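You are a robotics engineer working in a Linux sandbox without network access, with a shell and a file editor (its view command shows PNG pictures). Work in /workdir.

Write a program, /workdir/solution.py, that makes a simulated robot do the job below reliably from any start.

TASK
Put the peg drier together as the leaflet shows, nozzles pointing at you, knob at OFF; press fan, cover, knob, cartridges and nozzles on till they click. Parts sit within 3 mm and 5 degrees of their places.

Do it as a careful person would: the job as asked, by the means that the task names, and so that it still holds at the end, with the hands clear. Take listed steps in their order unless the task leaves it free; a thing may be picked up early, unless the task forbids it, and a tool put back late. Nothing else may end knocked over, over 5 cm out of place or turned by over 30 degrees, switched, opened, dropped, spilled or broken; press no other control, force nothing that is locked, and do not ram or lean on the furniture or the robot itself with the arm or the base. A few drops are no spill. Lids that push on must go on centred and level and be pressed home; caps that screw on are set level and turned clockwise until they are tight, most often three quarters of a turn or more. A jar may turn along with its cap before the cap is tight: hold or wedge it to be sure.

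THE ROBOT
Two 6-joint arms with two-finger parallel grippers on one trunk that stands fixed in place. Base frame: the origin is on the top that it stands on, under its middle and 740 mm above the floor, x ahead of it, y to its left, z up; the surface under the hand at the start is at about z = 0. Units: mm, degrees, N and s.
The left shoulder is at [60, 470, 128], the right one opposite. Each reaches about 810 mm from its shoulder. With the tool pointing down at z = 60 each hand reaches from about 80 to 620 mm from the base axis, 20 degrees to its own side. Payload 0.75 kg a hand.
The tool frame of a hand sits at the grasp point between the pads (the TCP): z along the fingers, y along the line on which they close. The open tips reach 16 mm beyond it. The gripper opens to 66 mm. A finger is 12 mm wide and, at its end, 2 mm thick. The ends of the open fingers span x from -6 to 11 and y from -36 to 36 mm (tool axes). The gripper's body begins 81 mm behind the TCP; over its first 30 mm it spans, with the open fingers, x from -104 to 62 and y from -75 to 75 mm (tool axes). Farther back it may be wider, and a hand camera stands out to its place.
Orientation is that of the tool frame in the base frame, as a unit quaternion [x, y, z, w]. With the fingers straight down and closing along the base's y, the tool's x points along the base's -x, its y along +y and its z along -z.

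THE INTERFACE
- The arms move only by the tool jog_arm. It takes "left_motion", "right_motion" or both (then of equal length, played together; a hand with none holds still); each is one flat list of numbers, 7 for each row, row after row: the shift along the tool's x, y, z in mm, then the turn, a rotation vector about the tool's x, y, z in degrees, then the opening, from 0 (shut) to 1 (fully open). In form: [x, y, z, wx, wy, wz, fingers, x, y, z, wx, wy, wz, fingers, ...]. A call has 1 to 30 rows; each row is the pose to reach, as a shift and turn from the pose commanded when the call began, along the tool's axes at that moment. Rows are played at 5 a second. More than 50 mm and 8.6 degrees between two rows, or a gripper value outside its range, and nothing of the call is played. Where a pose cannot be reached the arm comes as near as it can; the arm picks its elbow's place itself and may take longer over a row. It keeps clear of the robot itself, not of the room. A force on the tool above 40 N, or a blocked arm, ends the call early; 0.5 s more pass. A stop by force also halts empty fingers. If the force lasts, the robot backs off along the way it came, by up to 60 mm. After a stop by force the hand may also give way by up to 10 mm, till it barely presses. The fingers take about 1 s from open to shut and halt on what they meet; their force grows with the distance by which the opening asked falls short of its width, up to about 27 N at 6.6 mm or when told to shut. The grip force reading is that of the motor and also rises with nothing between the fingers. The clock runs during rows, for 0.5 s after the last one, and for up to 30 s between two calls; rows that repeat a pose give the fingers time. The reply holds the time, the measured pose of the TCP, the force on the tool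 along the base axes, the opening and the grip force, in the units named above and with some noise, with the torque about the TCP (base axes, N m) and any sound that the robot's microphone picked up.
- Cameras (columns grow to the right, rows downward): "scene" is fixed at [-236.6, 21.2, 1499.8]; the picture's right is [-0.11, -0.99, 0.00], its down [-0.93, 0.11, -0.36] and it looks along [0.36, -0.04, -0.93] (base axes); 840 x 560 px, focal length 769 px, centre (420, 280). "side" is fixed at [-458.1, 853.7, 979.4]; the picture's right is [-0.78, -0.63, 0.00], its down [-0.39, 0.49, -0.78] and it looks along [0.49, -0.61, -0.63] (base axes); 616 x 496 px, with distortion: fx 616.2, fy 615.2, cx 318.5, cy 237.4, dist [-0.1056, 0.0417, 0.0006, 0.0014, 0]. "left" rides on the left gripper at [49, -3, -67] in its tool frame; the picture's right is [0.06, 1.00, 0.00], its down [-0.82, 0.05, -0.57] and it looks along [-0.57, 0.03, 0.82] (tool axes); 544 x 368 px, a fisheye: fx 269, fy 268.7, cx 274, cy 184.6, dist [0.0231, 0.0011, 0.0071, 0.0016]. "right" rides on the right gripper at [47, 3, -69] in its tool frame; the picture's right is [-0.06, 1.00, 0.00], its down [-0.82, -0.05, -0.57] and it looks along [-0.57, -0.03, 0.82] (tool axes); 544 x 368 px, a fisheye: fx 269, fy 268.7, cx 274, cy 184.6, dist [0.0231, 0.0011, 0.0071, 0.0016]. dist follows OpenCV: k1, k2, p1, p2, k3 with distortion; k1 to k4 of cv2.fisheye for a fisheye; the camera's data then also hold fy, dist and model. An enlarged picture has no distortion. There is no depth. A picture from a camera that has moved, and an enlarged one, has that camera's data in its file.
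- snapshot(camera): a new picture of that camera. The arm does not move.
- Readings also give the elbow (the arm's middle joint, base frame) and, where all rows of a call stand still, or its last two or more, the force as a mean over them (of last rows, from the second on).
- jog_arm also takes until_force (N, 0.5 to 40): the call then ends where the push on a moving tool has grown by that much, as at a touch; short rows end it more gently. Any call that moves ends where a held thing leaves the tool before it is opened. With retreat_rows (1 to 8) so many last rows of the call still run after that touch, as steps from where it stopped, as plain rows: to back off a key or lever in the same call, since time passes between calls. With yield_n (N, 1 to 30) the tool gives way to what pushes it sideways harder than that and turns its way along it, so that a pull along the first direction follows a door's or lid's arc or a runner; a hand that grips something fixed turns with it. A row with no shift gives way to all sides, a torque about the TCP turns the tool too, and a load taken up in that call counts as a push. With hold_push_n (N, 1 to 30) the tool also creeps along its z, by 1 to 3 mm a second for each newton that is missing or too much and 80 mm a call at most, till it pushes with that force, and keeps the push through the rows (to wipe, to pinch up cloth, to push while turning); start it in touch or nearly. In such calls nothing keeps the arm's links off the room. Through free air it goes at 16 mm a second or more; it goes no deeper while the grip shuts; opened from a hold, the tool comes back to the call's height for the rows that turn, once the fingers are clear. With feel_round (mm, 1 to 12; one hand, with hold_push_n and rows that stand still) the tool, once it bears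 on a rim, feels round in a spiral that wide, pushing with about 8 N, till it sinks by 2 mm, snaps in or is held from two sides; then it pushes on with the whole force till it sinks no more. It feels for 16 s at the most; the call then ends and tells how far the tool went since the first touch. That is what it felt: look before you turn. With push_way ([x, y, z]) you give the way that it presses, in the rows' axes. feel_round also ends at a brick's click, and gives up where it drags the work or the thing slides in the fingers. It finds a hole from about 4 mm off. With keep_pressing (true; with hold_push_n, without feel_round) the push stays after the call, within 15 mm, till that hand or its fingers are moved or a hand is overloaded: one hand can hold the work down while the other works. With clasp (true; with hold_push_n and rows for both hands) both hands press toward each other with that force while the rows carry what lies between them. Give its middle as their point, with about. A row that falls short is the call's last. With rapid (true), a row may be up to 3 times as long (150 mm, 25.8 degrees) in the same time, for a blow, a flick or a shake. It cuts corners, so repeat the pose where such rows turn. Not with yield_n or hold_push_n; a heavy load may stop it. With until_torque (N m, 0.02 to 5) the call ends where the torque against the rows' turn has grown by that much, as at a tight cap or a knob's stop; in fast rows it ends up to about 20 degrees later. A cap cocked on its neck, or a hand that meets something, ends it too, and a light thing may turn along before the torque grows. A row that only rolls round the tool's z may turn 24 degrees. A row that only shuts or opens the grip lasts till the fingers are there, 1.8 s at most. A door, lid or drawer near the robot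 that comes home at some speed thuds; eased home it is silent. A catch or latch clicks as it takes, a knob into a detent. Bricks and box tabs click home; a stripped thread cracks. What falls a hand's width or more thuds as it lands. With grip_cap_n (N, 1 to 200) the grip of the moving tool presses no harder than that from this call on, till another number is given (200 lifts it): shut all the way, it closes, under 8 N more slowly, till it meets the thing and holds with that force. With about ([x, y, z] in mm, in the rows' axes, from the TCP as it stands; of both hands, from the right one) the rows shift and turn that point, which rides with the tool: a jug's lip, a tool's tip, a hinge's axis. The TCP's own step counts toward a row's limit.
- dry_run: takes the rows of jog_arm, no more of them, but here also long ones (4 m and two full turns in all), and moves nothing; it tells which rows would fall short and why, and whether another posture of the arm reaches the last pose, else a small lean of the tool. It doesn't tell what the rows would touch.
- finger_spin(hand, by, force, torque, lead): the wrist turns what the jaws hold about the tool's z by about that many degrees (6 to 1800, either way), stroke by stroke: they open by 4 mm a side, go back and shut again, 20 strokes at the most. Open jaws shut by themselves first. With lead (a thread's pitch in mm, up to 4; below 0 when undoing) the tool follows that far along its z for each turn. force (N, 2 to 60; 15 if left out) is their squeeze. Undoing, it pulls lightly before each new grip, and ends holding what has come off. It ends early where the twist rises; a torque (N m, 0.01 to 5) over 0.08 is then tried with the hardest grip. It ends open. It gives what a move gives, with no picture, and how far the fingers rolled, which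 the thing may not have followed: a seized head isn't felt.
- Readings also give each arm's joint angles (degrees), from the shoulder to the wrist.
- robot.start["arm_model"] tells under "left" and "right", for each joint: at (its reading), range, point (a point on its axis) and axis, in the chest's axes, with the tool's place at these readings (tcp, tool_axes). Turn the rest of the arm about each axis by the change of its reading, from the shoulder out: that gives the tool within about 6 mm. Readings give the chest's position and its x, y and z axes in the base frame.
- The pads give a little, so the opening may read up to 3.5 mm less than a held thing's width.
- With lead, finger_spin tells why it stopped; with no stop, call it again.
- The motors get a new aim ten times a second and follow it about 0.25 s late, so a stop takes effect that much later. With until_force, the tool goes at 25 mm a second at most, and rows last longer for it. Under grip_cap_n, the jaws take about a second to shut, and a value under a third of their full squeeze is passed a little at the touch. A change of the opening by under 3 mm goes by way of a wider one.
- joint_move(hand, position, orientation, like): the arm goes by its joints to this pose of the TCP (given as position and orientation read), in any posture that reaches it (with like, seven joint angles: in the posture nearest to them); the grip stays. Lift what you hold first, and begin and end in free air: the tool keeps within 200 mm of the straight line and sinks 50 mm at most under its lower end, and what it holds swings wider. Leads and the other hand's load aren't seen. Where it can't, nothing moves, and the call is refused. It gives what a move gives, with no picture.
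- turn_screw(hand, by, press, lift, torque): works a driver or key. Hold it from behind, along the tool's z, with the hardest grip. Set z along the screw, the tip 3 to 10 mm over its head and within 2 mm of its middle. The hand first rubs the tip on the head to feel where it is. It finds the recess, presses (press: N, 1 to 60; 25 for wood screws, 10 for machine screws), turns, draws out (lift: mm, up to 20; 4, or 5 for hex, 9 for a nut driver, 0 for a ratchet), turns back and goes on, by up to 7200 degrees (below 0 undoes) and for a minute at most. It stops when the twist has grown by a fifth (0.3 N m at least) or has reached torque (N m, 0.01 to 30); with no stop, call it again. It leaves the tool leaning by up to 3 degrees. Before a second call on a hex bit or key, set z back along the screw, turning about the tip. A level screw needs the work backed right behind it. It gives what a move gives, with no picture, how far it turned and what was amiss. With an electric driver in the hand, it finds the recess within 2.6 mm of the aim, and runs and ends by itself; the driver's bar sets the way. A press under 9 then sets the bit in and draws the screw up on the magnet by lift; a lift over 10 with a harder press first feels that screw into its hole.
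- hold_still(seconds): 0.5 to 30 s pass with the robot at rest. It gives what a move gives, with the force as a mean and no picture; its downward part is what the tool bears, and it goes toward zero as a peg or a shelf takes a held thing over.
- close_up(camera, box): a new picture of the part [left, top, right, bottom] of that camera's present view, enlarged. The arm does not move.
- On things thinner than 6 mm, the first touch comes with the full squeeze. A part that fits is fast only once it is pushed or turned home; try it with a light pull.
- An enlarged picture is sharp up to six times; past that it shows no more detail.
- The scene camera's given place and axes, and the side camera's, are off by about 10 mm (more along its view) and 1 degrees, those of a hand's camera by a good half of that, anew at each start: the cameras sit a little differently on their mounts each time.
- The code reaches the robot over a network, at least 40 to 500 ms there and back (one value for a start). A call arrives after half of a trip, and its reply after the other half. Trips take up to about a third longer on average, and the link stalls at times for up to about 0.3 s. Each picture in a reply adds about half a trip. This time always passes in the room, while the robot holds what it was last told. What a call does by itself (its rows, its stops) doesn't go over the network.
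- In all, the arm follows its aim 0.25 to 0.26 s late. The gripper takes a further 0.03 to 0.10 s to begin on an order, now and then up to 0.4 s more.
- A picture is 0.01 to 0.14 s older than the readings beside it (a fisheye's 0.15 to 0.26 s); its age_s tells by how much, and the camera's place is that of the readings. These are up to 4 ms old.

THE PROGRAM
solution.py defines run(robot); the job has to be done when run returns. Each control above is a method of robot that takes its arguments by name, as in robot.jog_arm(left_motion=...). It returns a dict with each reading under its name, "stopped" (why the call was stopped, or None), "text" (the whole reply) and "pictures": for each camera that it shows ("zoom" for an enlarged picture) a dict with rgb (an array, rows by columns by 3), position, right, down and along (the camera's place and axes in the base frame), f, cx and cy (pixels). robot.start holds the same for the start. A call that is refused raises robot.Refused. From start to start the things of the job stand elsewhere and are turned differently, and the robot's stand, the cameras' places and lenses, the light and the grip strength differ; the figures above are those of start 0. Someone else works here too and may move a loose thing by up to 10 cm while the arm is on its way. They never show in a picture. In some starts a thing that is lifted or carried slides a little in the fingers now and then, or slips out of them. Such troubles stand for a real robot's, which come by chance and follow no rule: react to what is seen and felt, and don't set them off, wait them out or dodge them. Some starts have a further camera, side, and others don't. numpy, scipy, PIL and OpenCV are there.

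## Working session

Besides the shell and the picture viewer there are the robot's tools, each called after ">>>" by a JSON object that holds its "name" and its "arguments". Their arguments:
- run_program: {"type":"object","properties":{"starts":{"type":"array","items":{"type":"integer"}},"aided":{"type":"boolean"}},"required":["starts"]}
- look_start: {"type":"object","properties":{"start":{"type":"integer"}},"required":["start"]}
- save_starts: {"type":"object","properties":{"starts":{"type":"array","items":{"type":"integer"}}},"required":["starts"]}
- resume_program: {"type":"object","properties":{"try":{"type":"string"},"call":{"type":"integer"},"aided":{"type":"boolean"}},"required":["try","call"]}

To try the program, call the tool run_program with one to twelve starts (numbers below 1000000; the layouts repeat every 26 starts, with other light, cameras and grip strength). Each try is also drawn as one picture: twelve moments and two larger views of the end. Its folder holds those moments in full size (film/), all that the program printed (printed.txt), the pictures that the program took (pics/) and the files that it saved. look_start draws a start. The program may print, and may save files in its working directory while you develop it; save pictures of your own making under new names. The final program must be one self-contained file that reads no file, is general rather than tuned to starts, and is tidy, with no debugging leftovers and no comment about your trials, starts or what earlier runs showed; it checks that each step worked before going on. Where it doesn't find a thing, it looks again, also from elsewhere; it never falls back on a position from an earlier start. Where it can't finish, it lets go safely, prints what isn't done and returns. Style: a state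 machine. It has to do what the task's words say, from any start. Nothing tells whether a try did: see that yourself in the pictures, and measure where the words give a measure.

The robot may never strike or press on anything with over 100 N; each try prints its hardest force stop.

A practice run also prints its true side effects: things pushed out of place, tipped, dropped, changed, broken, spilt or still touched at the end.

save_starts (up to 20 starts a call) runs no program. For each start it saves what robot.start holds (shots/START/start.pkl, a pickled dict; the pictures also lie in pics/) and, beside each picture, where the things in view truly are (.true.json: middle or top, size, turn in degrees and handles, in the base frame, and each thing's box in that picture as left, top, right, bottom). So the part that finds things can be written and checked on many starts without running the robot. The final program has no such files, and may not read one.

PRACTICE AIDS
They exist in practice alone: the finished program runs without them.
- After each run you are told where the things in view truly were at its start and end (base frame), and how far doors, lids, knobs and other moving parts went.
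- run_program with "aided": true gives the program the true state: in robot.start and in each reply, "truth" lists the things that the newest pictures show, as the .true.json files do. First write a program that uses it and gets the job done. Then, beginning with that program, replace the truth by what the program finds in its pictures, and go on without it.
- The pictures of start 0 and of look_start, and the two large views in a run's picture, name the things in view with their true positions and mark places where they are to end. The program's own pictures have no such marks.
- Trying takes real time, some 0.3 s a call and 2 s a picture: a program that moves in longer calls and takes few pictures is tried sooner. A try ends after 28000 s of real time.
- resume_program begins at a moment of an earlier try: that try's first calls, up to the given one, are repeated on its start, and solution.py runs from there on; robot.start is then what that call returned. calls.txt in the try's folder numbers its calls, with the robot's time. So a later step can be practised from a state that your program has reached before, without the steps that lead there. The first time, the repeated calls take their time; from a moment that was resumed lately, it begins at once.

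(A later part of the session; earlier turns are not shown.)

```bash
cd /workdir; cat src/c_vision.py src/g_calibration.py
```

```text
# ---------------------------------------------------------------- fitting shapes to pictures

HUES = {"orange": (0.86, 0.51), "red": (1.0, 0.04), "green": (-0.7, 0.71), "teal": (-0.99, -0.1),
        "wood": (0.61, 0.79)}


def camera_pose(picture):
    axes = np.stack([picture["right"], picture["down"], picture["along"]], 1)
    pose = shift(*picture["position"])
    pose[:3, :3] = Rotation.from_matrix(axes).as_matrix()
    return pose


def white_of(picture):
    """The colour of the bright grey surfaces, which fill most of any wide picture."""
    pixels = picture["rgb"][::4, ::4].reshape(-1, 3).astype(np.float32)
    grey = pixels.mean(1)
    return np.median(pixels[(grey >= np.percentile(grey, 60)) & (grey <= np.percentile(grey, 90))], 0)


def sample(image, pixels):
    x, y = pixels.astype(np.float32).transpose(2, 0, 1)
    return cv2.remap(image, x, y, cv2.INTER_LINEAR, borderMode=cv2.BORDER_CONSTANT)


class View:
    """An undistorted picture, the pose of its camera, and the bodies that may block its sight."""

    def __init__(self, rgb, f, centre, pose, screens=()):
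        self.rgb, self.f, self.centre, self.pose, self.screens = rgb, f, centre, pose, list(screens)
        self.size, self.channels = np.array(rgb.shape[1::-1]), {}
        self.known = cv2.erode(np.uint8(rgb[..., 0] > 0), np.ones((7, 7)), borderValue=0)

    @classmethod
    def of(cls, picture, pose, white):
        rgb = picture["rgb"].astype(np.float32) / white
        rgb = (cv2.GaussianBlur(rgb, (0, 0), 0.8) + 1e-3) * picture.get("known", 1)
        return cls(rgb, picture["f"], np.array([picture["cx"], picture["cy"]]) - 0.5, pose)

    def part(self, pixels, border, shrink=1.0):
        """The part of the view that holds the pixels, made smaller by a factor."""
        low, high = np.floor(pixels.min(0) - border), np.ceil(pixels.max(0) + border)
        rgb = cv2.warpAffine(self.rgb, np.column_stack([np.eye(2), -low]), (high - low).astype(int),
                             flags=cv2.INTER_NEAREST)
        rgb = cv2.resize(rgb, None, fx=shrink, fy=shrink, interpolation=cv2.INTER_AREA)
        return View(rgb, self.f * shrink, (self.centre - low + 0.5) * shrink - 0.5, self.pose, self.screens)

    @property
    def eye(self):
        return place_of(self.pose)

    def depths(self, points):
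        return np.maximum((points - self.eye) @ self.pose[:3, Z], 1.0)

    def pixels(self, points):
        return (points - self.eye) @ self.pose[:3, :2] * (self.f / self.depths(points))[..., None] + self.centre

    def shows(self, points):
        return sample(self.known, self.pixels(points)[None])[0] > 0

    def scale_at(self, point):
        """The size of a pixel there."""
        return self.depths(point) / self.f

    def point_at(self, pixel, height):
        """Where the line of sight through a pixel reaches the given height."""
        ray = self.pose[:3, :3] @ np.append((pixel - self.centre) / self.f, 1)
        return self.eye + ray * (height - self.eye[Z]) / min(ray[Z], -1e-3)

    def channel(self, name):
        """How strongly each pixel shows one of the hues, or else its brightness."""
        if name not in self.channels:
            red, green, blue = cv2.split(self.rgb)
            grey = (red + green + blue) / 3
            if name in HUES:
                u, v = HUES[name]
                along, across = (red - green) * u + (green - blue) * v, (red - green) * v - (green - blue) * u
                self.channels[name] = np.clip((along - 2 * np.abs(across)) / (grey + 0.1), 0, 0.7)
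            else:
                self.channels[name] = np.log(grey + 0.15)
        return self.channels[name]

    def silhouette(self, solids, border=0):
        """The pixels that the solids cover, and those within a border."""
        cover = np.zeros(self.size[::-1], np.uint8)
        for solid in solids:
            if self.depths(solid.corners).min() > 1:
                hull = cv2.convexHull(np.int32(self.pixels(solid.corners).clip(-1e5, 1e5) * 16))
                cv2.fillConvexPoly(cover, hull, 1, shift=4)
        return cv2.dilate(cover, np.ones((2 * int(border) + 1,) * 2)) > 0

    def hidden(self, points, solids, margin):
        """Which of the points lie behind any of the solids."""
        near = points + unit(self.eye - points) * (1 + 2 * max(margin, 0))
        low, high = np.minimum(points.min(0), self.eye) - margin, np.maximum(points.max(0), self.eye) + margin
        hidden = np.zeros(len(points), bool)
        for solid in solids:
            if (solid.high > low).all() and (solid.low < high).all():
                size = norm(solid.high - solid.low) / 2 + 2 * abs(margin)
                close = norm(np.cross((solid.high + solid.low) / 2 - self.eye, unit(near - self.eye))) < size
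                hidden[close] |= solid.hides(self.eye, near[close], margin)
        return hidden


def outline(view, model, pose):
    """Evenly spaced points on a thing's outline, and the outline's normals there."""
    cover = np.zeros(view.size[::-1], np.uint8)
    spacing = norm(np.ptp(view.pixels(carry(pose, model.corners)).clip(0, view.size), axis=0)) / 70 + 0.5
    points, tangents = [], []
    for solid in model.solids:
        corners = carry(pose, solid.corners)
        pixels = view.pixels(corners).clip(-1e4, 1e4)
        order = cv2.convexHull(pixels.astype(np.float32), returnPoints=False)[:, 0]
        cv2.fillConvexPoly(cover, (pixels[order] * 16).astype(np.int32), 1, shift=4)
        order = np.append(order, order[0])
        corners = corners[order]
        sides = np.diff(corners, axis=0)
        ends = np.append(0, norm(np.diff(pixels[order], axis=0)).cumsum())
        stations = np.arange(0.5, ends[-1], max(spacing, ends[-1] / 400))
        index = np.searchsorted(ends, stations) - 1
        points += [corners[index] + sides[index] * ((stations - ends[index]) / np.diff(ends)[index])[:, None]]
        tangents += [sides[index]]
    points = np.vstack(points)
    normals = unit(np.cross(np.vstack(tangents), points - view.eye))
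    outside = view.pixels(points) + 2 * unit(normals @ view.pose[:3, :2])
    free = sample(cover, outside[None])[0] == 0
    return points[free], normals[free]


def edges_of(view, model, pose, screened=True):
    """Yields the edges that should show, for each channel, as points and normals from strong to weak."""
    sets = [(model.shade, *outline(view, model, pose))] if model.shade else []
    for channel, marks in model.marks.items():
        points, across, facing, sight = np.hsplit(posed(pose, marks), [3, 6, 9])
        back = unit(view.eye - points)
        lean = (back * across).sum(1)
        seen = ((back * facing).sum(1) > 0.25) & (lean >= sight[:, 0]) & (lean <= sight[:, 1])
        sets += [(channel, points[seen], unit(np.cross(np.cross(facing, across), back))[seen])]
    for channel, points, normals in sets:
        seen = view.shows(points) if screened and len(points) else np.ones(len(points), bool)
        if screened and seen.any():
            seen[seen] = ~view.hidden(points[seen], view.screens, 1.5)
        if seen.any():
            yield channel, points[seen], normals[seen]


def match_edges(view, model, pose, reach):
    """For each edge point: place, normal, offset to the edge in the picture, its strength and mm per pixel."""
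    matches = [np.zeros((0, 9))]
    for channel, points, normals in edges_of(view, model, pose):
        ways = normals @ view.pose[:3, :2]
        scales = view.scale_at(points) * norm(ways)
        span = int(np.clip(reach / np.median(scales), 3, 60))
        steps = np.arange(-span - 2, span + 3)
        pixels = view.pixels(points)[:, None] + unit(ways)[:, None] * steps[:, None]
        profile = sample(view.channel(channel), pixels.clip(0, view.size - 1))
        drop = profile[:, :-2] - profile[:, 2:]
        if channel == "any":
            drop = np.abs(drop)
        before, peak, after = drop[:, :-2], drop[:, 1:-1], drop[:, 2:]
        steps = steps[2:-2]
        merit = np.sqrt(peak.clip(0)) * np.exp(-0.5 * (steps / (0.7 * span)) ** 2) * (peak >= before) * (peak >= after)
        best = np.arange(len(points)), merit.argmax(1)
        bend = np.minimum(before[best] - 2 * peak[best] + after[best], -1e-6)
        offsets = (steps[best[1]] + (0.5 * (before[best] - after[best]) / bend).clip(-0.5, 0.5)) * scales
        strength = (peak[best] / (0.08 if channel in HUES else 0.05) - 0.25).clip(0, 1) * (merit[best] > 0)
        matches += [np.column_stack([points, normals, offsets, strength, scales])]
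    return np.vstack(matches)


def converge(views, model, pivot, local, spread, reach, motion):
    """Matches edges and corrects the pose in turn, within an ever shorter reach."""
    prior, pose, agreement = np.diag(1 / spread ** 2), pivot @ pose_of(motion) @ local, 0.0
    for width in [*np.geomspace(reach, 1.0, 2 + int(np.log2(reach) * 1.5)), 1.0]:
        matches = np.vstack([match_edges(view, model, pose, width) for view in views])
        if len(matches) < 12:
            return pose, 0.0
        points, normals, (offsets, strength, scales) = matches[:, :3], matches[:, 3:6], matches[:, 6:].T
        normals = normals @ pivot[:3, :3]
        slopes = np.hstack([normals, np.radians(np.cross(carry(inv(pivot), points) - motion[:3], normals))])
        noise = np.hypot(0.15, 0.4 * scales)
        trust = strength / noise ** 2 * min(1.0, 40 * len(views) / len(matches))
        step = np.zeros(6)
        for slack in (1.0, 0.5, 0.3, 0.2):
            weights = trust / (1 + ((slopes @ step - offsets) / np.maximum(slack * width, 1.5 * noise)) ** 2) ** 2
            step = np.linalg.solve(slopes.T * weights @ slopes + prior, slopes.T @ (weights * offsets) - prior @ motion)
        motion = motion + step
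        pose = pivot @ pose_of(motion) @ local
        agreement = np.mean(strength * (np.abs(slopes @ step - offsets) < np.hypot(0.5, scales)))
    return pose, agreement


def best_of(fits):
    return max(fits, key=lambda entry: entry[1])


def fit(views, model, pose, spread, reach, pivot=None, tries=5):
    """Moves a pose till the model's edges lie on those in the views; gives it, and the share that do.

    `spread` tells how far the pose may be off along and about the axes of `pivot`, which is upright and in
    the thing's middle if left out. Edges are first sought within `reach`, from up to `tries` first guesses.
    """
    if pivot is None:
        pivot = shift(*carry(pose, [model.middle])[0])
    spread, best = np.asarray(spread, float), (pose, 0.0)
    scatter = np.minimum(spread, [reach] * 3 + [np.degrees(reach / model.radius)] * 3)
    guesses = np.vstack([np.zeros(6), np.random.default_rng(0).normal(size=(tries - 1, 6)) * scatter * 0.7])
    for guess in guesses:
        best = best_of([best, converge(views, model, pivot, inv(pivot) @ pose, spread, reach, guess)])
        if best[1] > 0.93:
            break
    return best


def doubled(ways):
    """Directions in a picture with their angles doubled, so that opposite ones become the same."""
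    x, y = ways[..., X], ways[..., Y]
    return np.stack([x * x - y * y, 2 * x * y], -1) / (np.hypot(x, y)[..., None] + 1e-6)


def search(view, model, poses, radius, blanks=()):
    """Slides each pose over the table, up to `radius`, to where it fits best; gives them best first.

    Edges that lie on any of the solids in `blanks` do not count.
    """
    middles = carry(poses, [model.middle])[:, 0]
    scale = view.scale_at(middles[0])
    shrink = min(1.0, scale / np.clip(model.radius / 40, 0.8, 2.5))
    span = int(radius / scale * shrink) + 1
    corners = view.pixels(carry(poses, model.corners[::1 + len(model.corners) // 60])).reshape(-1, 2)
    small = view.part(corners.clip(-view.size / 2, 1.5 * view.size), (span + 4) / shrink, shrink)
    counted, fields, ranked = small.known & ~small.silhouette(blanks, 2), {}, []
    for pose, middle in zip(poses, middles):
        scores, count = np.zeros((2 * span + 1,) * 2), 0
        for channel, points, normals in edges_of(small, model, pose, screened=False):
            if channel not in fields:
                slope = np.dstack(np.gradient(cv2.GaussianBlur(small.channel(channel), (0, 0), 0.8))[::-1])
                fall = -slope * (counted / (norm(slope) + 0.025))[..., None]
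                fields[channel] = np.float32(doubled(fall) if channel == "any" else fall)
            stencil = np.zeros((*(small.size[::-1] - 2 * span), 2), np.float32)
            ways = unit(normals @ view.pose[:3, :2])
            x, y = (small.pixels(points).round() - span).clip(0, small.size - 2 * span - 1).astype(int).T
            np.add.at(stencil, (y, x), doubled(ways) if channel == "any" else ways)
            scores, count = scores + cv2.matchTemplate(fields[channel], stencil, cv2.TM_CCORR), count + len(points)
        _, best, _, slide = cv2.minMaxLoc(scores)
        moved = small.point_at(small.pixels(middle) + slide - span, middle[Z])
        ranked += [(best / (count + 20), shift(*(moved - middle)) @ pose)]
    return [pose for _, pose in sorted(ranked, key=lambda entry: -entry[0])]


# ---------------------------------------------------------------- calibration against the base

def calibration_postures(arm, target, solids, count=7):
    """Postures that see the target and differ from one another as much as they can."""
    options = np.vstack([viewpoints(arm, target, distance, solids, 29)[0] for distance in (260, 320)])
    options = options[(slack(options) > 12) & (np.abs(options[:, 3]) < 70)]
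    if len(options) < count:
        raise Setback(f"the {arm.side} arm cannot look at the base")
    chosen = [np.median(options, 0)]
    for _ in range(count):
        chosen += [options[norm((options[:, None] - np.array(chosen)) * [2, 2, 1, 1, 1.5, 0.5]).min(1).argmax()]]
    return sorted(chosen[1:], key=lambda joints: joints[5])


def adjust(sightings, base):
    """Corrects the arms and the base's pose till the sightings agree; gives the misfit of each in mm.

    `sightings` holds for each arm a list of its joint readings, each with the base's pose as the camera saw it.
    """
    start = base.pose

    def misfits(values):
        base.pose, errors = start @ shift(*values[:2]) @ turn(Z, values[2]), []
        for (arm, seen), (offsets, mount, foot) in zip(sightings.items(), values[3:].reshape(-1, 3, 6)):
            arm.offsets, arm.mount, arm.foot = offsets, pose_of(mount), arm.nominal @ pose_of(foot)
            joints, poses = map(np.array, zip(*seen))
            errors += [motion_of(inv(base.pose) @ arm.tool_at(joints + offsets) @ arm.camera @ poses)]
        return np.vstack(errors) * [1, 1, 1, 3.5, 3.5, 3.5]

    spread = np.array([40, 40, 6] + [2, 2, 2, 2, 2, 2, 5, 5, 7, 0.6, 0.6, 0.6, 4, 4, 2, 0.3, 0.3, 0.01] * len(sightings))
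    best = least_squares(lambda values: np.append(misfits(values) / 0.35, values / spread), np.zeros(len(spread)),
                         loss="soft_l1", x_scale=spread, max_nfev=25)
    return norm(misfits(best.x))
```

```bash
cd /workdir; cat src/f_plan.py; cat dev/harness.py
```

```text
# ---------------------------------------------------------------- planning

HEADINGS = np.arange(0, 360, 15.0)
LEANS = (-90, -75, -60, -48, -35, -25, -12, 0, 12, 25, 35, 48, 60, 75, 90)
FACING = -90.0


class Hold:
    """The ways to grip one kind of part: a row for each place of the pads and lean, a column for each heading.

    `widths` gives the part's width between the pads at the headings that suit it, or at any.
    """

    def __init__(self, model, places, widths, best_lean=0.0):
        self.model = model
        rows = np.array([(*place, lean, rank) for rank, place in enumerate(places) for lean in LEANS])
        aside, height, self.leans, rank = rows.T[..., None]
        self.grasps = turn(Z, HEADINGS) @ shift(aside, 0, height) @ turn(Y, 180 + self.leans) @ shift(z=-PAD)
        self.widths = np.array([widths.get(heading % 180, widths.get("any", np.inf)) for heading in HEADINGS])
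        self.opening = min(max(widths.values()) + 15, FULL_OPENING)
        self.back = max(60, model.height - height.min() + 30)
        self.costs = np.minimum(((self.leans - best_lean) / 30) ** 2, 3) + rank.clip(0, 1) + np.where(np.isinf(self.widths), np.inf, 0)
        beads = np.vstack([hand_beads(self.opening), [48, 0, -68, 30]])
        way_in = self.grasps[:, :, None] @ shift(z=np.array([0, -15, -30, -50]))
        self.costs[clearance(carry(way_in, beads[:, :3]), beads[:, 3], model.solids, 10).min(2) < 2.5] = np.inf

    def turned(self, costs, angle):
        """The costs of the grasps once the part is turned by the angle."""
        return np.roll(costs, -round(angle / 15), axis=1)

    def over_turns(self, costs):
        """The least cost of each grasp over the turns that leave the part looking the same, and that turn."""
        angles = np.arange(0, 360, self.model.period or 15)
        options = np.array([self.turned(costs, angle) for angle in angles])
        return options.min(0), angles[options.argmin(0)]


HOLDS = {hold.model: hold for hold in (
    Hold(FAN, [(0, 23)], {"any": 14}),
    Hold(FILTER, [(0, 18)], {"any": 51}),
    Hold(COVER, [(0, 16)], {"any": 59}),
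    Hold(CARTRIDGE, [(0, 28)], {90: 18, 0: 30}),
    Hold(KNOB, [(0, 11)], {"any": 32}),
    Hold(TRAY, [(0, 10), (25, 10), (-25, 10)], {90: 58}),
    Hold(TUBE, [(0, 120), (0, 85), (0, 50)], {"any": 30}, -10),
    Hold(NOZZLE, [(0, 25)], {"any": 34}, -10),
)}


@dataclass
class Move:
    """One arm takes a part, with one of its Hold's grasps, to a pose on the table or in a seat."""
    cost: float
    arm: Arm = None
    thing: Thing = None
    choice: tuple = None
    goal: np.ndarray = None
    seat: Seat = None


NO_MOVE = Move(np.inf)


def cheapest(moves):
    return min([NO_MOVE, *moves], key=lambda move: move.cost)


def least(costs):
    """The least of the costs, and its row and column."""
    return costs.min(), np.unravel_index(costs.argmin(), costs.shape)


def strain(joints):
    """A cost for postures near a joint's limit or at full stretch."""
    return np.where(slack(joints) > 0, 4 / (slack(joints).clip(0) + 2) + ((55 - joints[..., 2]).clip(0) / 14) ** 2, np.inf)


def viewpoints(arm, target, distance, solids, room=25):
    """Clear postures from which the hand's camera sees the target, above the fingers, at that distance."""
    lean, heading, spin = np.array([(0, 0, spin) for spin in range(0, 360, 30)]
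                                   + list(product((16, 32, 45), range(0, 360, 45), range(0, 360, 30)))).T
    sights = shift(*target) @ turn(Z, heading) @ turn(Y, 180 + lean) @ turn(Z, spin) @ shift(z=-distance)
    joints = arm.solve(sights @ inv(arm.camera @ turn(X, 12)))
    good = slack(joints) > 5
    if good.any():
        good[good] = arm.gaps(joints[good], solids, load=arm.load()) > room
    return joints[good], lean[good]


class Planner:
    """Chooses which arm takes which part where, and how the base is turned."""

    def __init__(self, world, arms):
        self.world, self.arms = world, arms
        self.failures = []

    def costs(self, arm, model, pose, solids, lift=40.0, among=True):
        """For each grasp of a part at this pose, how awkward it is to reach, leave and lift from there."""
        hold = HOLDS[model]
        tools = pose @ hold.grasps
        joints = arm.solve(np.stack([tools, tools @ shift(z=-25), tools @ shift(z=-hold.back), shift(z=lift) @ tools], 2))
        costs = strain(joints).max(2)
        costs[(np.ptp(joints, axis=2).max(-1) > 60) | ~np.asarray(among)] = np.inf
        possible = np.isfinite(costs)
        if possible.any():
            gaps = arm.gaps(joints[possible], solids, hold.opening, limit=16).min(1)
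            costs[possible] += np.where(gaps > 1.5, 16 / gaps.clip(1) - 1, np.inf)
        for tool in (tool for failed, tool in self.failures if failed is arm):
            apart = motion_of(inv(tool) @ tools.reshape(-1, 4, 4)).reshape(*costs.shape, 6)
            costs += 6 * np.exp(-(norm(apart) / 40) ** 2)
        return costs

    def pick_costs(self, arm, thing, without=()):
        own = HOLDS[thing.model].costs
        return own + self.costs(arm, thing.model, thing.pose, self.world.obstacles([thing, *without]), among=np.isfinite(own))

    def seat_costs(self, arm, seat, solids):
        hold, well = HOLDS[seat.model], 9 * (seat.model is FAN)
        pose = shift(z=well) @ self.world.at_seat(seat).pose
        return hold.over_turns(self.costs(arm, seat.model, pose, solids, seat.entry + 30) + (hold.leans / 35) ** 4)

    def spots(self, model, arms, solids, count):
        """Roomy places on the table within the reach of all these arms, best first."""
        places = np.array(list(product(range(80, 600, 15), range(-570, 571, 15), [12.0])))
        places = places[(np.abs(carry(inv(self.world.table.pose), places)[:, :2]) < (360, 540)).all(1)]
        costs = sum(((norm(places - place_of(arm.foot)) - 400) / 200) ** 6 for arm in arms)
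        places, costs = places[costs < 14], costs[costs < 14]
        gaps = clearance(places[:, None], np.array([min(model.radius, 28)]), solids, 70)
        costs, chosen = costs + np.where(gaps > 8, 100 / gaps.clip(1), np.inf), []
        while len(chosen) < count and np.isfinite(costs).any():
            chosen += [shift(*places[costs.argmin(), :2])]
            costs[norm(places - places[costs.argmin()]) < 40] = np.inf
        return chosen

    def set_downs(self, arm, picks, onward=None, keep_out=(), without=()):
        """Yields moves that stand a part on the table; `picks` maps parts of one kind to their grasps' costs.

        `onward` is an arm that is to take the part from there, with the costs of its grasps at the seat.
        """
        picks = {thing: costs for thing, costs in picks.items() if np.isfinite(costs).any()}
        if not picks:
            return
        model = next(iter(picks)).model
        hold, arms = HOLDS[model], {arm, onward[0] if onward else arm}
        things = self.world.fixtures() + self.world.things([*without, *(picks if len(picks) == 1 else ())])
        for spot in self.spots(model, arms, things + list(keep_out), 6):
            there = {each: self.costs(each, model, spot, things + [FLOOR]) for each in arms}
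            gaps = clearance(carry(spot @ turn(Z, HEADINGS), model.beads[:, :3]), model.beads[:, 3],
                             things + list(keep_out), 40)
            for angle, gap in zip(HEADINGS[gaps > 6], gaps[gaps > 6]):
                later = (hold.costs + hold.turned(there[onward[0]], angle) + onward[1]).min() if onward else 0
                for thing, costs in picks.items():
                    cost, choice = least(costs + hold.turned(there[arm], angle))
                    yield Move(cost + later + 40 / gap, arm, thing, choice, spot @ turn(Z, angle))

    def lay_downs(self, arm, thing, picks, without=()):
        """Yields moves that lay a lying part where it is easier to stand up; `picks` are its grasps' costs."""
        model, hold = thing.model, HOLDS[thing.model]
        if thing.upright or not model.lies or np.isinf(picks).all():
            return
        rest = max(model.lies, key=lambda rest: rest[Z, :3] @ thing.pose[Z, :3])
        from_above = np.isfinite(hold.costs) & (tilt_of(rest @ hold.grasps) > 130)
        things = self.world.fixtures() + self.world.things([thing, *without])
        for spot in self.spots(model, [arm], things, 4):
            standing = self.costs(arm, model, spot, things + [FLOOR]).min(1, keepdims=True)
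            for pose in spot @ turn(Z, HEADINGS[::2]) @ rest:
                gap = clearance(carry(pose, model.beads[:, :3]), model.beads[:, 3], things, 40)
                if gap > 10:
                    there = self.costs(arm, model, pose, things + [FLOOR], among=from_above)
                    cost, choice = least(picks + there)
                    yield Move(cost + (hold.costs + there + standing).min() + 40 / gap, arm, thing, choice, pose)

    def toward(self, seat, without=()):
        """The best first move for filling a seat: straight there, or by way of the table."""
        things = [thing for thing in self.world.loose if thing.model is seat.model and thing not in without]
        picks = {arm: {thing: self.pick_costs(arm, thing, without) for thing in things} for arm in self.arms}
        places = {arm: self.seat_costs(arm, seat, self.world.obstacles(without)) for arm in self.arms}
        moves = []
        for arm, thing in product(self.arms, things):
            cost, choice = least(picks[arm][thing] + places[arm][0])
            moves += [Move(cost - 3, arm, thing, choice, seat.pose @ turn(Z, places[arm][1][choice]), seat)]
        for arm, other in product(self.arms, repeat=2):
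            floor = min([costs.min() for costs in picks[arm].values()], default=np.inf) + places[other][0].min()
            if floor + 3 < cheapest(moves).cost:
                moves += self.set_downs(arm, picks[arm], (other, places[other][0]), without=without)
        onward = min((costs + HOLDS[seat.model].costs).min() for costs, _ in places.values()) + 6
        for arm, thing in product(self.arms, things):
            if picks[arm][thing].min() + onward + 6 < cheapest(moves).cost:
                moves += [replace(move, cost=move.cost + onward)
                          for move in self.lay_downs(arm, thing, picks[arm][thing], without)]
        return cheapest(moves)

    def aside(self, thing, keep_out):
        """The best move that gets a part out of the way."""
        picks = {arm: self.pick_costs(arm, thing) for arm in self.arms}
        move = cheapest(move for arm in self.arms for move in self.set_downs(arm, {thing: picks[arm]}, keep_out=keep_out))
        if move is NO_MOVE:
            return cheapest(move for arm in self.arms for move in self.lay_downs(arm, thing, picks[arm]))
        return move

    def put_away(self, move):
        """The best way to free a hand that is in the middle of a move."""
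        picks = np.full(HOLDS[move.thing.model].costs.shape, np.inf)
        picks[move.choice] = 0
        best = cheapest(self.set_downs(move.arm, {move.thing: picks}))
        return cheapest(self.lay_downs(move.arm, move.thing, picks)) if best is NO_MOVE else best

    def hemmed_in(self, seat, step):
        """How hard a seat would be to reach if it were the last of its step."""
        others = solids_of(self.world.at_seat(other) for other in step if other is not seat)
        solids = self.world.obstacles(self.world.loose) + others
        return min((self.seat_costs(arm, seat, solids)[0] + HOLDS[seat.model].costs).min() for arm in self.arms)

    def next_move(self, step):
        """The next move of a step, which may be to shift a part that is in the way."""
        seats = [seat for seat in step if not seat.filled]
        if len(seats) > 1:
            seats.sort(key=lambda seat: -self.hemmed_in(seat, step))
        move = self.toward(seats[0])
        if move is not NO_MOVE:
            return move
        wanted = [thing for thing in self.world.loose if thing.model is seats[0].model] + [self.world.at_seat(seats[0])]
        for thing in sorted(self.world.loose, key=lambda thing: min(norm(thing.middle - near.middle) for near in wanted)):
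            if self.toward(seats[0], [thing]) is not NO_MOVE:
                keep_out = [lathe((130, 0), (130, 60)).at(level(near.pose, 0)) for near in wanted + [thing]]
                move = self.aside(thing, keep_out)
                if move is not NO_MOVE:
                    return move
        return cheapest(self.toward(seat) for seat in seats[1:])

    def base_paths(self):
        """Ways to slide the base to a free place and turn its front to the robot, best first.

        Each comes with the poses of its first stroke, the room it sweeps and the parts that stand there.
        """
        start, fixtures = self.world.base.pose, self.world.fixtures()
        rim = np.vstack([rectangle(0, 0, z, 162, 97, spacing=20)[:, :3] for z in (-50, -12)] + [BASE.solids[0].corners])
        needed, options = wrap(FACING - yaw_of(start)), []
        for x, y, angle in product(range(255, 346, 15), range(-60, 91, 15), {needed, needed - 360 * np.sign(needed)}):
            if abs(angle) > 200:
                continue
            turns = np.linspace(0, angle, 2 + int(abs(angle) / 5))
            slides = np.linspace(place_of(start), (x, y, DECK), 6)
            path = np.vstack([shift(*slides.T), shift(x, y, DECK) @ turn(Z, turns[1:])]) @ turn(Z, yaw_of(start))
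            gaps = clearance(carry(path, rim), np.zeros(1), fixtures, 15)
            if gaps.min() < min(gaps[0] - 1, 10) or gaps[5:].min() < 10:
                continue
            swept = [BASE.solids[0].at(pose) for pose in path]
            ahead = [thing for thing in self.world.loose
                     if clearance(carry(thing.pose, thing.model.beads[:, :3]), thing.model.beads[:, 3], swept, 20) < 10]
            first = path[:6 + np.sum(np.abs(turns[1:]) <= (abs(angle) / 2 if abs(angle) > 110 else 111))]
            cost = len(ahead) + np.hypot(x - 300, y + 10) / 50 + norm(slides[-1] - slides[0]) / 100 + abs(angle) / 100
            options += [(cost, first, swept, ahead)]
        return [option[1:] for option in sorted(options, key=lambda option: option[0])]

    def pin_paths(self, path):
        """Tool poses for both arms whose shut fingers, in opposite sockets, take the base along the path."""
        lean, heading, spin = np.array([(0, 0, spin) for spin in range(0, 360, 30)]
                                       + list(product((12, 25), range(0, 360, 45), range(0, 360, 45)))).T
        hands = turn(Z, heading) @ turn(Y, 180 + lean) @ turn(Z, spin) @ shift(-3, 0, -12)
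        solids, best = self.world.obstacles([self.world.base]), (np.inf, None)
        for socket in SOCKETS:
            total, tools, others = 0.0, {}, []
            for arm, way in zip(self.arms, (1, -1)):
                tips = carry(path, [(way * socket[X], way * socket[Y], 1)])[:, 0]
                options = shift(*np.vstack([tips[0] + (0, 0, 50), tips, tips[-1] + (0, 0, 50)]).T) @ hands[:, None]
                joints = arm.solve(options)
                costs = strain(joints).max(1) + (lean / 20) ** 2
                costs[np.abs(np.diff(joints, axis=1)).max((1, 2)) > 25] = np.inf
                possible = np.isfinite(costs)
                if not possible.any():
                    break
                gaps = np.min([arm.gaps(joints[possible, k], solids + (others[k] if others else []), 0)
                               for k in range(joints.shape[1])], 0)
                costs[possible] += np.where(gaps > 8, 60 / gaps.clip(1), np.inf)
                total, tools[arm] = total + costs.min(), options[costs.argmin()]
                others = [arm.solids(posture) for posture in joints[costs.argmin()]] if np.isfinite(total) else []
            else:
                best = min(best, (total, tools), key=lambda entry: entry[0])
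        return best[1]

    def next_for_base(self):
        """What to do next for turning the base: a move that clears a part away, or else the hands' paths."""
        for path, swept, ahead in self.base_paths()[:12]:
            move = cheapest(self.aside(thing, swept) for thing in ahead[:1]) if ahead else NO_MOVE
            for thing in ahead[1:]:
                move = self.aside(thing, swept) if move is NO_MOVE else move
            if move is not NO_MOVE:
                return move, None
            tools = None if ahead else self.pin_paths(path)
            if tools:
                return None, (path, tools)
        raise Setback("there is no way to turn the base")
# ===== development harness (not part of the final program)
import sys as _sys, pickle as _pk, time as _time, os as _os, traceback as _tb
_sys.path.insert(0,'/workdir/dev')
np.set_printoptions(linewidth=200,suppress=True,precision=1)
class Logged:
    def __init__(s,robot): s._r=robot; s.start=robot.start; s.Refused=robot.Refused; s.n=0; s.last=robot.start; s.truth=robot.start.get('truth'); s.f=open('texts.txt','w'); s.t=0; s.pic=None
    def __getattr__(s,name):
        def call(**k):
            r=getattr(s._r,name)(**k); s.n+=1
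            if 'left_position' in r: s.last=r; s.t=r['time_s']
            if r.get('truth'): s.truth=r['truth']
            e=extra(r); s.pending=(s.n,name,k,{a:b for a,b in r.items() if a not in('pictures','text')},e); s.dump()
            s.f.write(f"#{s.n} {name} {({a:(b if not a.endswith('_motion') else (len(b)//7,b[-7:])) for a,b in k.items()})}\n"+e+'\n'); s.f.flush()
            if name=='jog_arm' and ('heard' in e or r['stopped'] or 'reach' in e): note('   !',' | '.join(x for x in e.split(' | ')[1:] if not x.startswith('stops so'))[:200])
            return r
        return call
    def dump(s):
        n,name,k,r,e=s.pending; job=globals().get('JOB'); arms=getattr(job,'arms',[])
        row=dict(n=n,name=name,args=k,reply=r,extra=e,state=getattr(job,'state',None),goal=getattr(job,'goal',None),base=job.world.base.pose if hasattr(job,'world') else None,
                 arms={a.side:dict(aim=a.aim,cal=(a.offsets,a.mount,a.foot),held=a.held and a.held.model.name,grasp=a.grasp) for a in arms})
        with open('calls.pkl','ab') as f: _pk.dump(row,f)
def extra(r): return ' | '.join(l for l in r['text'].split('\n') if l and not l.startswith(('left_','right_','chest','left joints','right joints','truth')))
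_log=None
def note(*a):
    global _log
    _log=_log or open('log.txt','w'); print(*a,file=_log,flush=True)
NAMES={'peg drier base':BASE,'air filter':FILTER,'drip tray':TRAY,'riser tube':TUBE,'fan wheel':FAN,'filter cover':COVER,'timer knob':KNOB,'scent cartridge':CARTRIDGE,'air nozzle':NOZZLE}
def save_view(view,items,name):
    import dbg
    _os.makedirs('fits',exist_ok=True)
    cv2.imwrite(f'fits/{name}.jpg',dbg.draw(view,items,text=name),[1,80])
    _pk.dump(dict(jpg=cv2.imencode('.jpg',(view.rgb*140).clip(0,255).astype('u1'),[1,97])[1],f=view.f,centre=view.centre,pose=view.pose,
                  screens=[(s.corners.astype('f4'),s.planes.astype('f4')) for s in view.screens if len(view.rgb)>600 or s.hides(view.eye,view.eye+600*unit(s.corners[:3]*.9+.1*s.corners.mean(0)-view.eye),0).any()],items=[(m.name,p) for m,p in items]),open(f'fits/{name}.pkl','wb'))
def _install(r):
    g=globals(); fit0=fit; play0=Arm.play; inner=[0]
    def fit1(views,model,pose,spread,reach,pivot=None,tries=5):
        out=fit0(views,model,pose,spread,reach,pivot,tries); caller=_sys._getframe(1)
        while caller.f_code.co_name=='<genexpr>' or caller.f_code.co_name=='best_of': caller=caller.f_back
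        who=caller.f_code.co_name
        if who in ('sight','measure_held','measure_base','line_up','check','calibrate','examine','inspect','measure_seated','measure_tube'):
            inner[0]+=1; name=f'{r.n:04d}_{who}_{model.name}'; pv=shift(*carry(pose,[model.middle])[0]) if pivot is None else pivot
            if who!='examine' or out[1]>.6: note(f'    fit {name} a={out[1]:.2f}',motion_of(inv(pv)@out[0]@inv(pose)@pv))
            v=views[-1]
            if out[1]>=getattr(v,'best',{}).get(name,0): v.best={**getattr(v,'best',{}),name:out[1]}; save_view(v,[(model,out[0])],name)
        return out
    g['fit']=fit1
    find0=World.find_parts
    def find1(w,view):
        find0(w,view); save_view(view,[(t.model,t.pose) for t in w.loose+[w.base]],f'{r.n:04d}_survey')
        note('    missing',[m.name for m in HOLDS for _ in range(w.missing(m))],'base',place_of(w.base.pose),yaw_of(w.base.pose).round(1))
    World.find_parts=find1
    def traced(name):
        f0=getattr(Arm,name)
        def f(arm,goal,point,*a,**k):
            try: return f0(arm,goal,point,*a,**k)
            finally: note(f'      {name}{a or ""} #{r.n} miss',arm.miss(goal,point),'rot',motion_of(inv(goal)@arm.tool)[3:],*(['h',JOB.height().round(1),'off',JOB.offset()] if arm.held and JOB.state in ('enter','press') else []),'F',np.array(r.last[arm.side+'_ft_force']).round(0))
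        setattr(Arm,name,f)
    traced('ease'); traced('press')
    def state(name):
        f0=getattr(Job,name)
        def f(job):
            global JOB
            JOB=job; job.state=name; c=_time.process_time(); note(f'{name.upper()} #{r.n} t={r.t:.0f}')
            try: return f0(job)
            except (Setback,r.Refused) as e: note('  SETBACK',e,f'#{r.n}'); raise
            finally:
                m=job.move
                if name=='plan' and m.arm: h=HOLDS[m.thing.model]; note('  ==',m.arm.side,m.thing.model.name,m.thing.middle.round(0),f'tilt {tilt_of(m.thing.pose):.0f} lean {h.leans[m.choice[0],0]} head {HEADINGS[m.choice[1]]} cost {m.cost:.1f}','seat' if m.seat else 'table',place_of(m.goal),f'cpu {_time.process_time()-c:.1f}')
                if name=='pick': note('    opening',m.arm.opening)
                if name in ('check','set_down','calibrate','survey') and r.truth:
                    P=job.world.base.pose if name in ('calibrate','survey') else job.goal; model=BASE if name in ('calibrate','survey') else m.thing.model
                    tb=[t for t in r.truth if NAMES.get(t['name']) is BASE]
                    for t in r.truth:
                        d=np.array(t['centre'])-carry(P,[model.middle])[0]
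                        if NAMES.get(t['name']) is model and norm(d[:2])<40: note('    truth-goal',d,'yaw',wrap(t['yaw']-yaw_of(P)).round(1),'tilt',t['tilt'])
        setattr(Job,name,f)
    for s in State:
        if s is not State.DONE: state(s.name.lower())
def run(robot):
    r=Logged(robot); _install(r); job=Job(r)
    try: job.run()
    except Exception: print(_tb.format_exc()[-900:])
    print(f'calls {r.n} t={r.t:.0f} cpu={_time.process_time():.0f} setbacks {job.setbacks}')
```

```bash
cd /workdir; cat src/e_survey.py; cat dev/calls.py dev/brief.py; ls runs | tail -20
```

```text
# ---------------------------------------------------------------- finding things

TRUNK = [lathe((30, 0), (30, 620)), block((-200, 60), (-105, 105), (590, 760))]
FEET = [lathe((58, 0), (58, 30))] + [
    solid.at(shift(x, y)) for x, y, _ in SHOULDERS.values()
    for solid in (lathe((105, 0), (105, 22)), lathe((80, 0), (80, 175)), block((-200, 0), (-50, 50), (0, 75)))]
FLOOR = block((-900, 1500), (-1200, 1500), (-60, -2))
WALLS = [block((400, 900), (-1200, 1500), (0, 1500)), block((-1200, 900), (-1000, -600), (0, 1500)),
         block((-900, 900), (640, 1500), (0, 300))]
CLUTTER = block((-300, 900), (-900, 1500), (-60, 170))


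def find_fixture(view, model, place, yaws, radius):
    """The pose of a large thing that stands within a radius of the place, turned by one of the angles."""
    coarse = view.part(np.array([(0, 0), view.size]), 0, 1 / 3)
    guesses = search(view, model, shift(*place) @ turn(Z, yaws), radius, view.screens)[:4]
    pose, agreement = best_of(fit([coarse], model, guess, [10, 10, 0.3, 0.2, 0.2, 2], 8, tries=2) for guess in guesses)
    if agreement < 0.35:
        raise Setback(f"the {model.name} was not found")
    return level(pose, place[Z])


def find_base(view):
    """The base's pose as the view shows it; the white labels round the knob's pin tell its front."""
    guess = find_fixture(view, BASE, (320, 0, DECK), np.arange(0, 180, 3.0), 300)
    spots = np.vstack([LABELS + step for step in product(range(-6, 7, 2), range(-4, 5, 2), [0])])
    guess = max(guess @ turn(Z, np.array([0, 180])),
                key=lambda pose: sample(view.channel("bright"), view.pixels(carry(pose, spots))[None]).mean())
    return fit([view], BASE, guess, [10, 10, 20, 0.3, 0.3, 3], 4)[0]


def clues(view, shade):
    """The pixels that may belong to a part which shows in this shade."""
    if shade in HUES:
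        return view.channel(shade) > 0.15
    slope = norm(np.dstack(np.gradient(view.channel("bright"))))
    return cv2.morphologyEx(np.uint8(slope > 0.03), cv2.MORPH_CLOSE, np.ones((9, 9))) & view.known > 0


def likeness(view, thing):
    """How far the picture shows a part's outline, and its colour within, from 0 to 1."""
    points = outline(view, thing.model, thing.pose)[0]
    inside = view.silhouette(thing.solids()) & (view.known > 0)
    if not (len(points) and inside.any()):
        return 0.0
    shown = np.mean(view.shows(points) & ~view.hidden(points, view.screens, 1.5))
    if thing.model.shade in HUES:
        coloured = clues(view, thing.model.shade)[inside]
    else:
        coloured = (view.rgb[inside].mean(1) > 0.6) == (thing.model is TUBE)
    return np.sqrt(shown) * min(1.0, coloured.mean() / 0.6)


def play_of(thing, rise=1.5):
    """How far a resting part may be off a guess, along and about upright axes."""
    if thing.upright:
        return [8, 8, rise, 0.4, 0.4, 10 if thing.model.period else 0.1]
    return [8, 8, rise, 4, 4, 10]


def squared(model, pose):
    """The pose of a round part that lies or leans, spun so that its y axis is level."""
    if model.period or tilt_of(pose) < 10:
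        return pose
    return pose @ turn(Z, np.degrees(np.arctan2(-pose[Z, Y], -pose[Z, X])))


class World:
    """What stands where."""

    def __init__(self):
        self.table, self.leaflet, self.rack, self.base = (Thing(model, None) for model in (TABLE, LEAFLET, RACK, BASE))
        self.steps, self.loose, self.refuted, self.in_hand = leaflet_steps(), [], [], None
        self.seats = [seat for step in self.steps for seat in step]

    def at_seat(self, seat):
        return Thing(seat.model, self.base.pose @ seat.pose)

    @property
    def seated(self):
        return [self.at_seat(seat) for seat in self.seats if seat.filled]

    def missing(self, model):
        wanted = sum(seat.model is model and not seat.filled for seat in self.seats)
        return wanted - sum(thing.model is model for thing in filter(None, [*self.loose, self.in_hand]))

    def forget(self, thing):
        self.loose.remove(thing)
        self.refuted.append(thing)

    def walls(self):
        return [wall.at(self.table.pose) for wall in WALLS]

    def fixtures(self):
        return self.walls() + TRUNK + FEET + solids_of([self.leaflet, self.rack])

    def things(self, without=()):
        return solids_of(thing for thing in [self.base] + self.loose + self.seated if thing not in without)

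    def obstacles(self, without=()):
        return [FLOOR] + self.fixtures() + self.things(without)

    def find_fixtures(self, view):
        arms = view.screens
        self.leaflet.pose = find_fixture(view, LEAFLET, (520, 0, 0), np.arange(-120, -59, 2.0), 200)
        self.rack.pose = find_fixture(view, RACK, (400, -300, 0), np.arange(0, 360, 4.0), 300)
        view.screens = arms + self.leaflet.solids() + FEET
        self.table.pose = find_fixture(view, TABLE, (320, -25, 0), np.arange(-3, 3.1, 0.5), 150)
        view.screens = arms

    def follow_base(self, view):
        """Finds the base anew unless it still stands where it stood."""
        arms = view.screens
        view.screens = arms + solids_of(self.seated)
        pose, agreement = fit([view], BASE, self.base.pose, [5, 5, 0.3, 0.1, 0.1, 2], 5)
        view.screens = arms
        if agreement < 0.5:
            self.base.pose = level(find_base(view), DECK)
        elif norm(motion_of(inv(self.base.pose) @ pose)) > 3:
            self.base.pose = level(pose, DECK)

    def review(self, view):
        """Keeps only those loose parts that a hand's camera has seen, and that the view shows or hides."""
        arms, kept = view.screens, []
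        for thing in (thing for thing in self.loose if thing.examined):
            view.screens = arms + TRUNK + self.leaflet.solids() + FEET + self.things([thing, self.base])
            near = view.part(view.pixels(thing.corners).clip(0, view.size), 30)
            points = carry(thing.pose, thing.model.beads[:, :3])
            pose, agreement = fit([near], thing.model, thing.pose, [4, 4, 0.3, 0.3, 0.3, 2], 6)
            hidden = np.mean(near.hidden(points, near.screens, 10) | ~near.shows(points)) > 0.5
            if hidden or agreement * likeness(near, Thing(thing.model, pose)) > 0.4:
                kept.append(thing)
        self.loose, view.screens = kept, arms

    def floor_at(self, place):
        """The height of what a part would stand on there."""
        tops = [solid for solid in self.rack.solids()[:2] + self.base.solids()[:1]
                if solid.heights(np.append(place[:2], solid.high[Z] - 3)).max() < 0]
        return max([solid.high[Z] for solid in tops], default=0.0)

    def onto_floor(self, view, model, pose):
        """The pose slid along the line of sight till the part rests on what is under it."""
        middle, corners = carry(pose, [model.middle])[0], carry(pose, model.corners)
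        lowest = corners[:, Z].min()
        foot = corners[corners[:, Z] < lowest + 3].mean(0)
        for floor in (DECK, 32, 8, 0):
            slide = view.point_at(view.pixels(middle), floor + middle[Z] - lowest) - middle
            if floor == 0 or abs(self.floor_at(foot + slide) - floor) < 3:
                return shift(*slide) @ pose

    def explanations(self, view, model, pixel, blanks):
        """Yields the ways in which a part of this kind could rest at the pixel, each after its merit."""
        for index, rest in enumerate(model.rests):
            turns = turn(Z, np.arange(0, 360 if index else model.period + 1e-6, np.clip(500 / model.radius, 6, 15)))
            place = view.point_at(pixel, carry(rest, [model.middle])[0, Z])
            for guess in search(view, model, shift(*place[:2]) @ turns @ rest, model.radius + 8, blanks)[:3]:
                thing = Thing(model, search(view, model, self.onto_floor(view, model, guess)[None], 12, blanks)[0])
                near = view.part(view.pixels(thing.corners).clip(0, view.size), 30, 0.75)
                thing.pose, agreement = fit([near], model, thing.pose, play_of(thing, 6), 3, tries=2)
                merit = agreement * likeness(near, thing) * (1 if index == 0 else 0.9 if model.height > 35 else 0.6)
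                thing.pose = squared(model, self.onto_floor(view, model, thing.pose))
                doubts = sum(other.model is model and norm(other.middle - thing.middle) < 12 for other in self.refuted)
                yield merit * 0.75 ** doubts, thing

    def find_parts(self, view):
        """Looks for the parts that are not yet accounted for, and adds them to the loose ones."""
        room = view.silhouette([block((-390, 390), (-588, 588), (-1, 0)).at(self.table.pose)])
        scale = view.scale_at(view.point_at(view.size / 2, 0))
        arms, size = view.screens, int(16 / scale) | 1
        for shade, anywhere in [(hue, True) for hue in ("teal", "green", "red", "orange")] + [("any", False), ("any", True)]:
            known = solids_of(self.loose + self.seated)
            backdrop = self.leaflet.solids() + arms + FEET * (shade == "any")
            backdrop += [] if anywhere else solids_of([self.base, self.rack])
            mask = clues(view, shade) & room & ~view.silhouette(backdrop + known, 5 / scale)
            for _ in range(16):
                models = [model for model in HOLDS if model.shade == shade and self.missing(model) > 0]
                _, density, _, pixel = cv2.minMaxLoc(cv2.blur(np.float32(mask), (size, size)))
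                if density < 0.3 or not models:
                    break
                view.screens = arms + known
                options = [option for model in models for option in self.explanations(view, model, pixel, known)]
                merit, thing = max(options, key=lambda option: option[0])
                if merit > 0.45:
                    self.loose.append(thing)
                    known += thing.solids()
                    mask &= ~view.silhouette(thing.solids(), 6 / scale)
                else:
                    mask &= cv2.circle(np.ones(mask.shape, np.uint8), pixel, int(22 / scale), 0, -1) > 0
        view.screens = arms
"""load calls.pkl: adds per arm q (reading joints), c (commanded joints after the call), q0/c0 (before), tool (corrected)"""
import pickle,sys; sys.path.insert(0,'/workdir/dev')
from lib import *
np.set_printoptions(linewidth=200,suppress=True,precision=2)
def load(run):
    rows=[]; f=open(f'/workdir/runs/{run}/calls.pkl','rb')
    while True:
        try: rows.append(pickle.load(f))
        except Exception: break
    last={}
    for r in rows:
        for s,a in r['arms'].items():
            nom=shift(*SHOULDERS[s]); rep=r['reply']
            if f'{s}_position' in rep:
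                P=shift(*rep[f'{s}_position']); P[:3,:3]=Rotation.from_quat(rep[f'{s}_orientation']).as_matrix(); a['q']=solve(nom,P)
                a['F']=np.array(rep[f'{s}_ft_force']); a['T']=np.array(rep[f'{s}_ft_torque'])
            else: a['q']=last.get(s,np.zeros(6))
            a['q0']=last.get(s,a['q']); last[s]=a['q']; a['c0']=a['c']=solve(nom,a['aim']); a['rows']=None
            m=r['args'].get(f'{s}_motion')
            if m is not None:
                a['rows']=solve(nom,a['aim']@pose_of(np.reshape(m,(-1,7))[:,:6])); a['c']=a['rows'][-1]
            a['tool']=links(a['cal'][2],a['q']+a['cal'][0])[2]
    return rows
"""one line per move from log.txt"""
import sys,re
for d in sys.argv[1:]:
    print('##',d); out=[]; st=''
    for l in open(f'/workdir/runs/{d}/log.txt'):
        l=l.rstrip(); w=l.split()
        if l[0].isalpha():
            st=w[0]
            if st=='APPROACH': out.append(f"\n{w[1]} {cur}")
            if st=='ENTER': out.append(' E')
            if st=='PRESS': out.append(' P')
            if st in('TURN_BASE','EXAMINE','SURVEY'): out.append(' '+st[:4]+w[1])
        elif w[0]=='==': cur=f"{w[1][0].upper()} {w[2][:4]} L{w[w.index('lean')+1]} H{w[w.index('head')+1][:-2]} "+(re.sub(r'\s+',' ',l[l.index('seat'):l.index('cpu')]).replace('.','')[5:-1] if 'seat' in w else 'table')
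        elif w[0]=='fit' and st!='CALIBRATE' and 'sight' not in w[1] and 'examine' not in w[1]: out.append(' '+w[1].split('_')[-2][0]+w[2][4:] if w[2][2]=='0' else ' '+w[1].split('_')[-2][0]+'99')
        elif w[0]=='SETBACK': out.append(' !!'+' '.join(w[1:])[:50])
        elif w[0].startswith('press'): out.append('.')
        elif w[0]=='ease' and st=='ENTER': out.append(',')
        elif w[0]=='!' and 'heard' in l: out.append('<'+l.split('heard: ')[1][:5]+'>')
    print(''.join(re.sub(r',{6,}',lambda m:f',x{len(m[0])}',''.join(out))))
016_start14
016_start16
016_start17
016_start18
016_start2
016_start23
016_start24
016_start25
016_start35
016_start5
017_start0
017_start10
017_start2
017_start3
018_start100
018_start101
018_start102
018_start103
019_start104
020_start107
```

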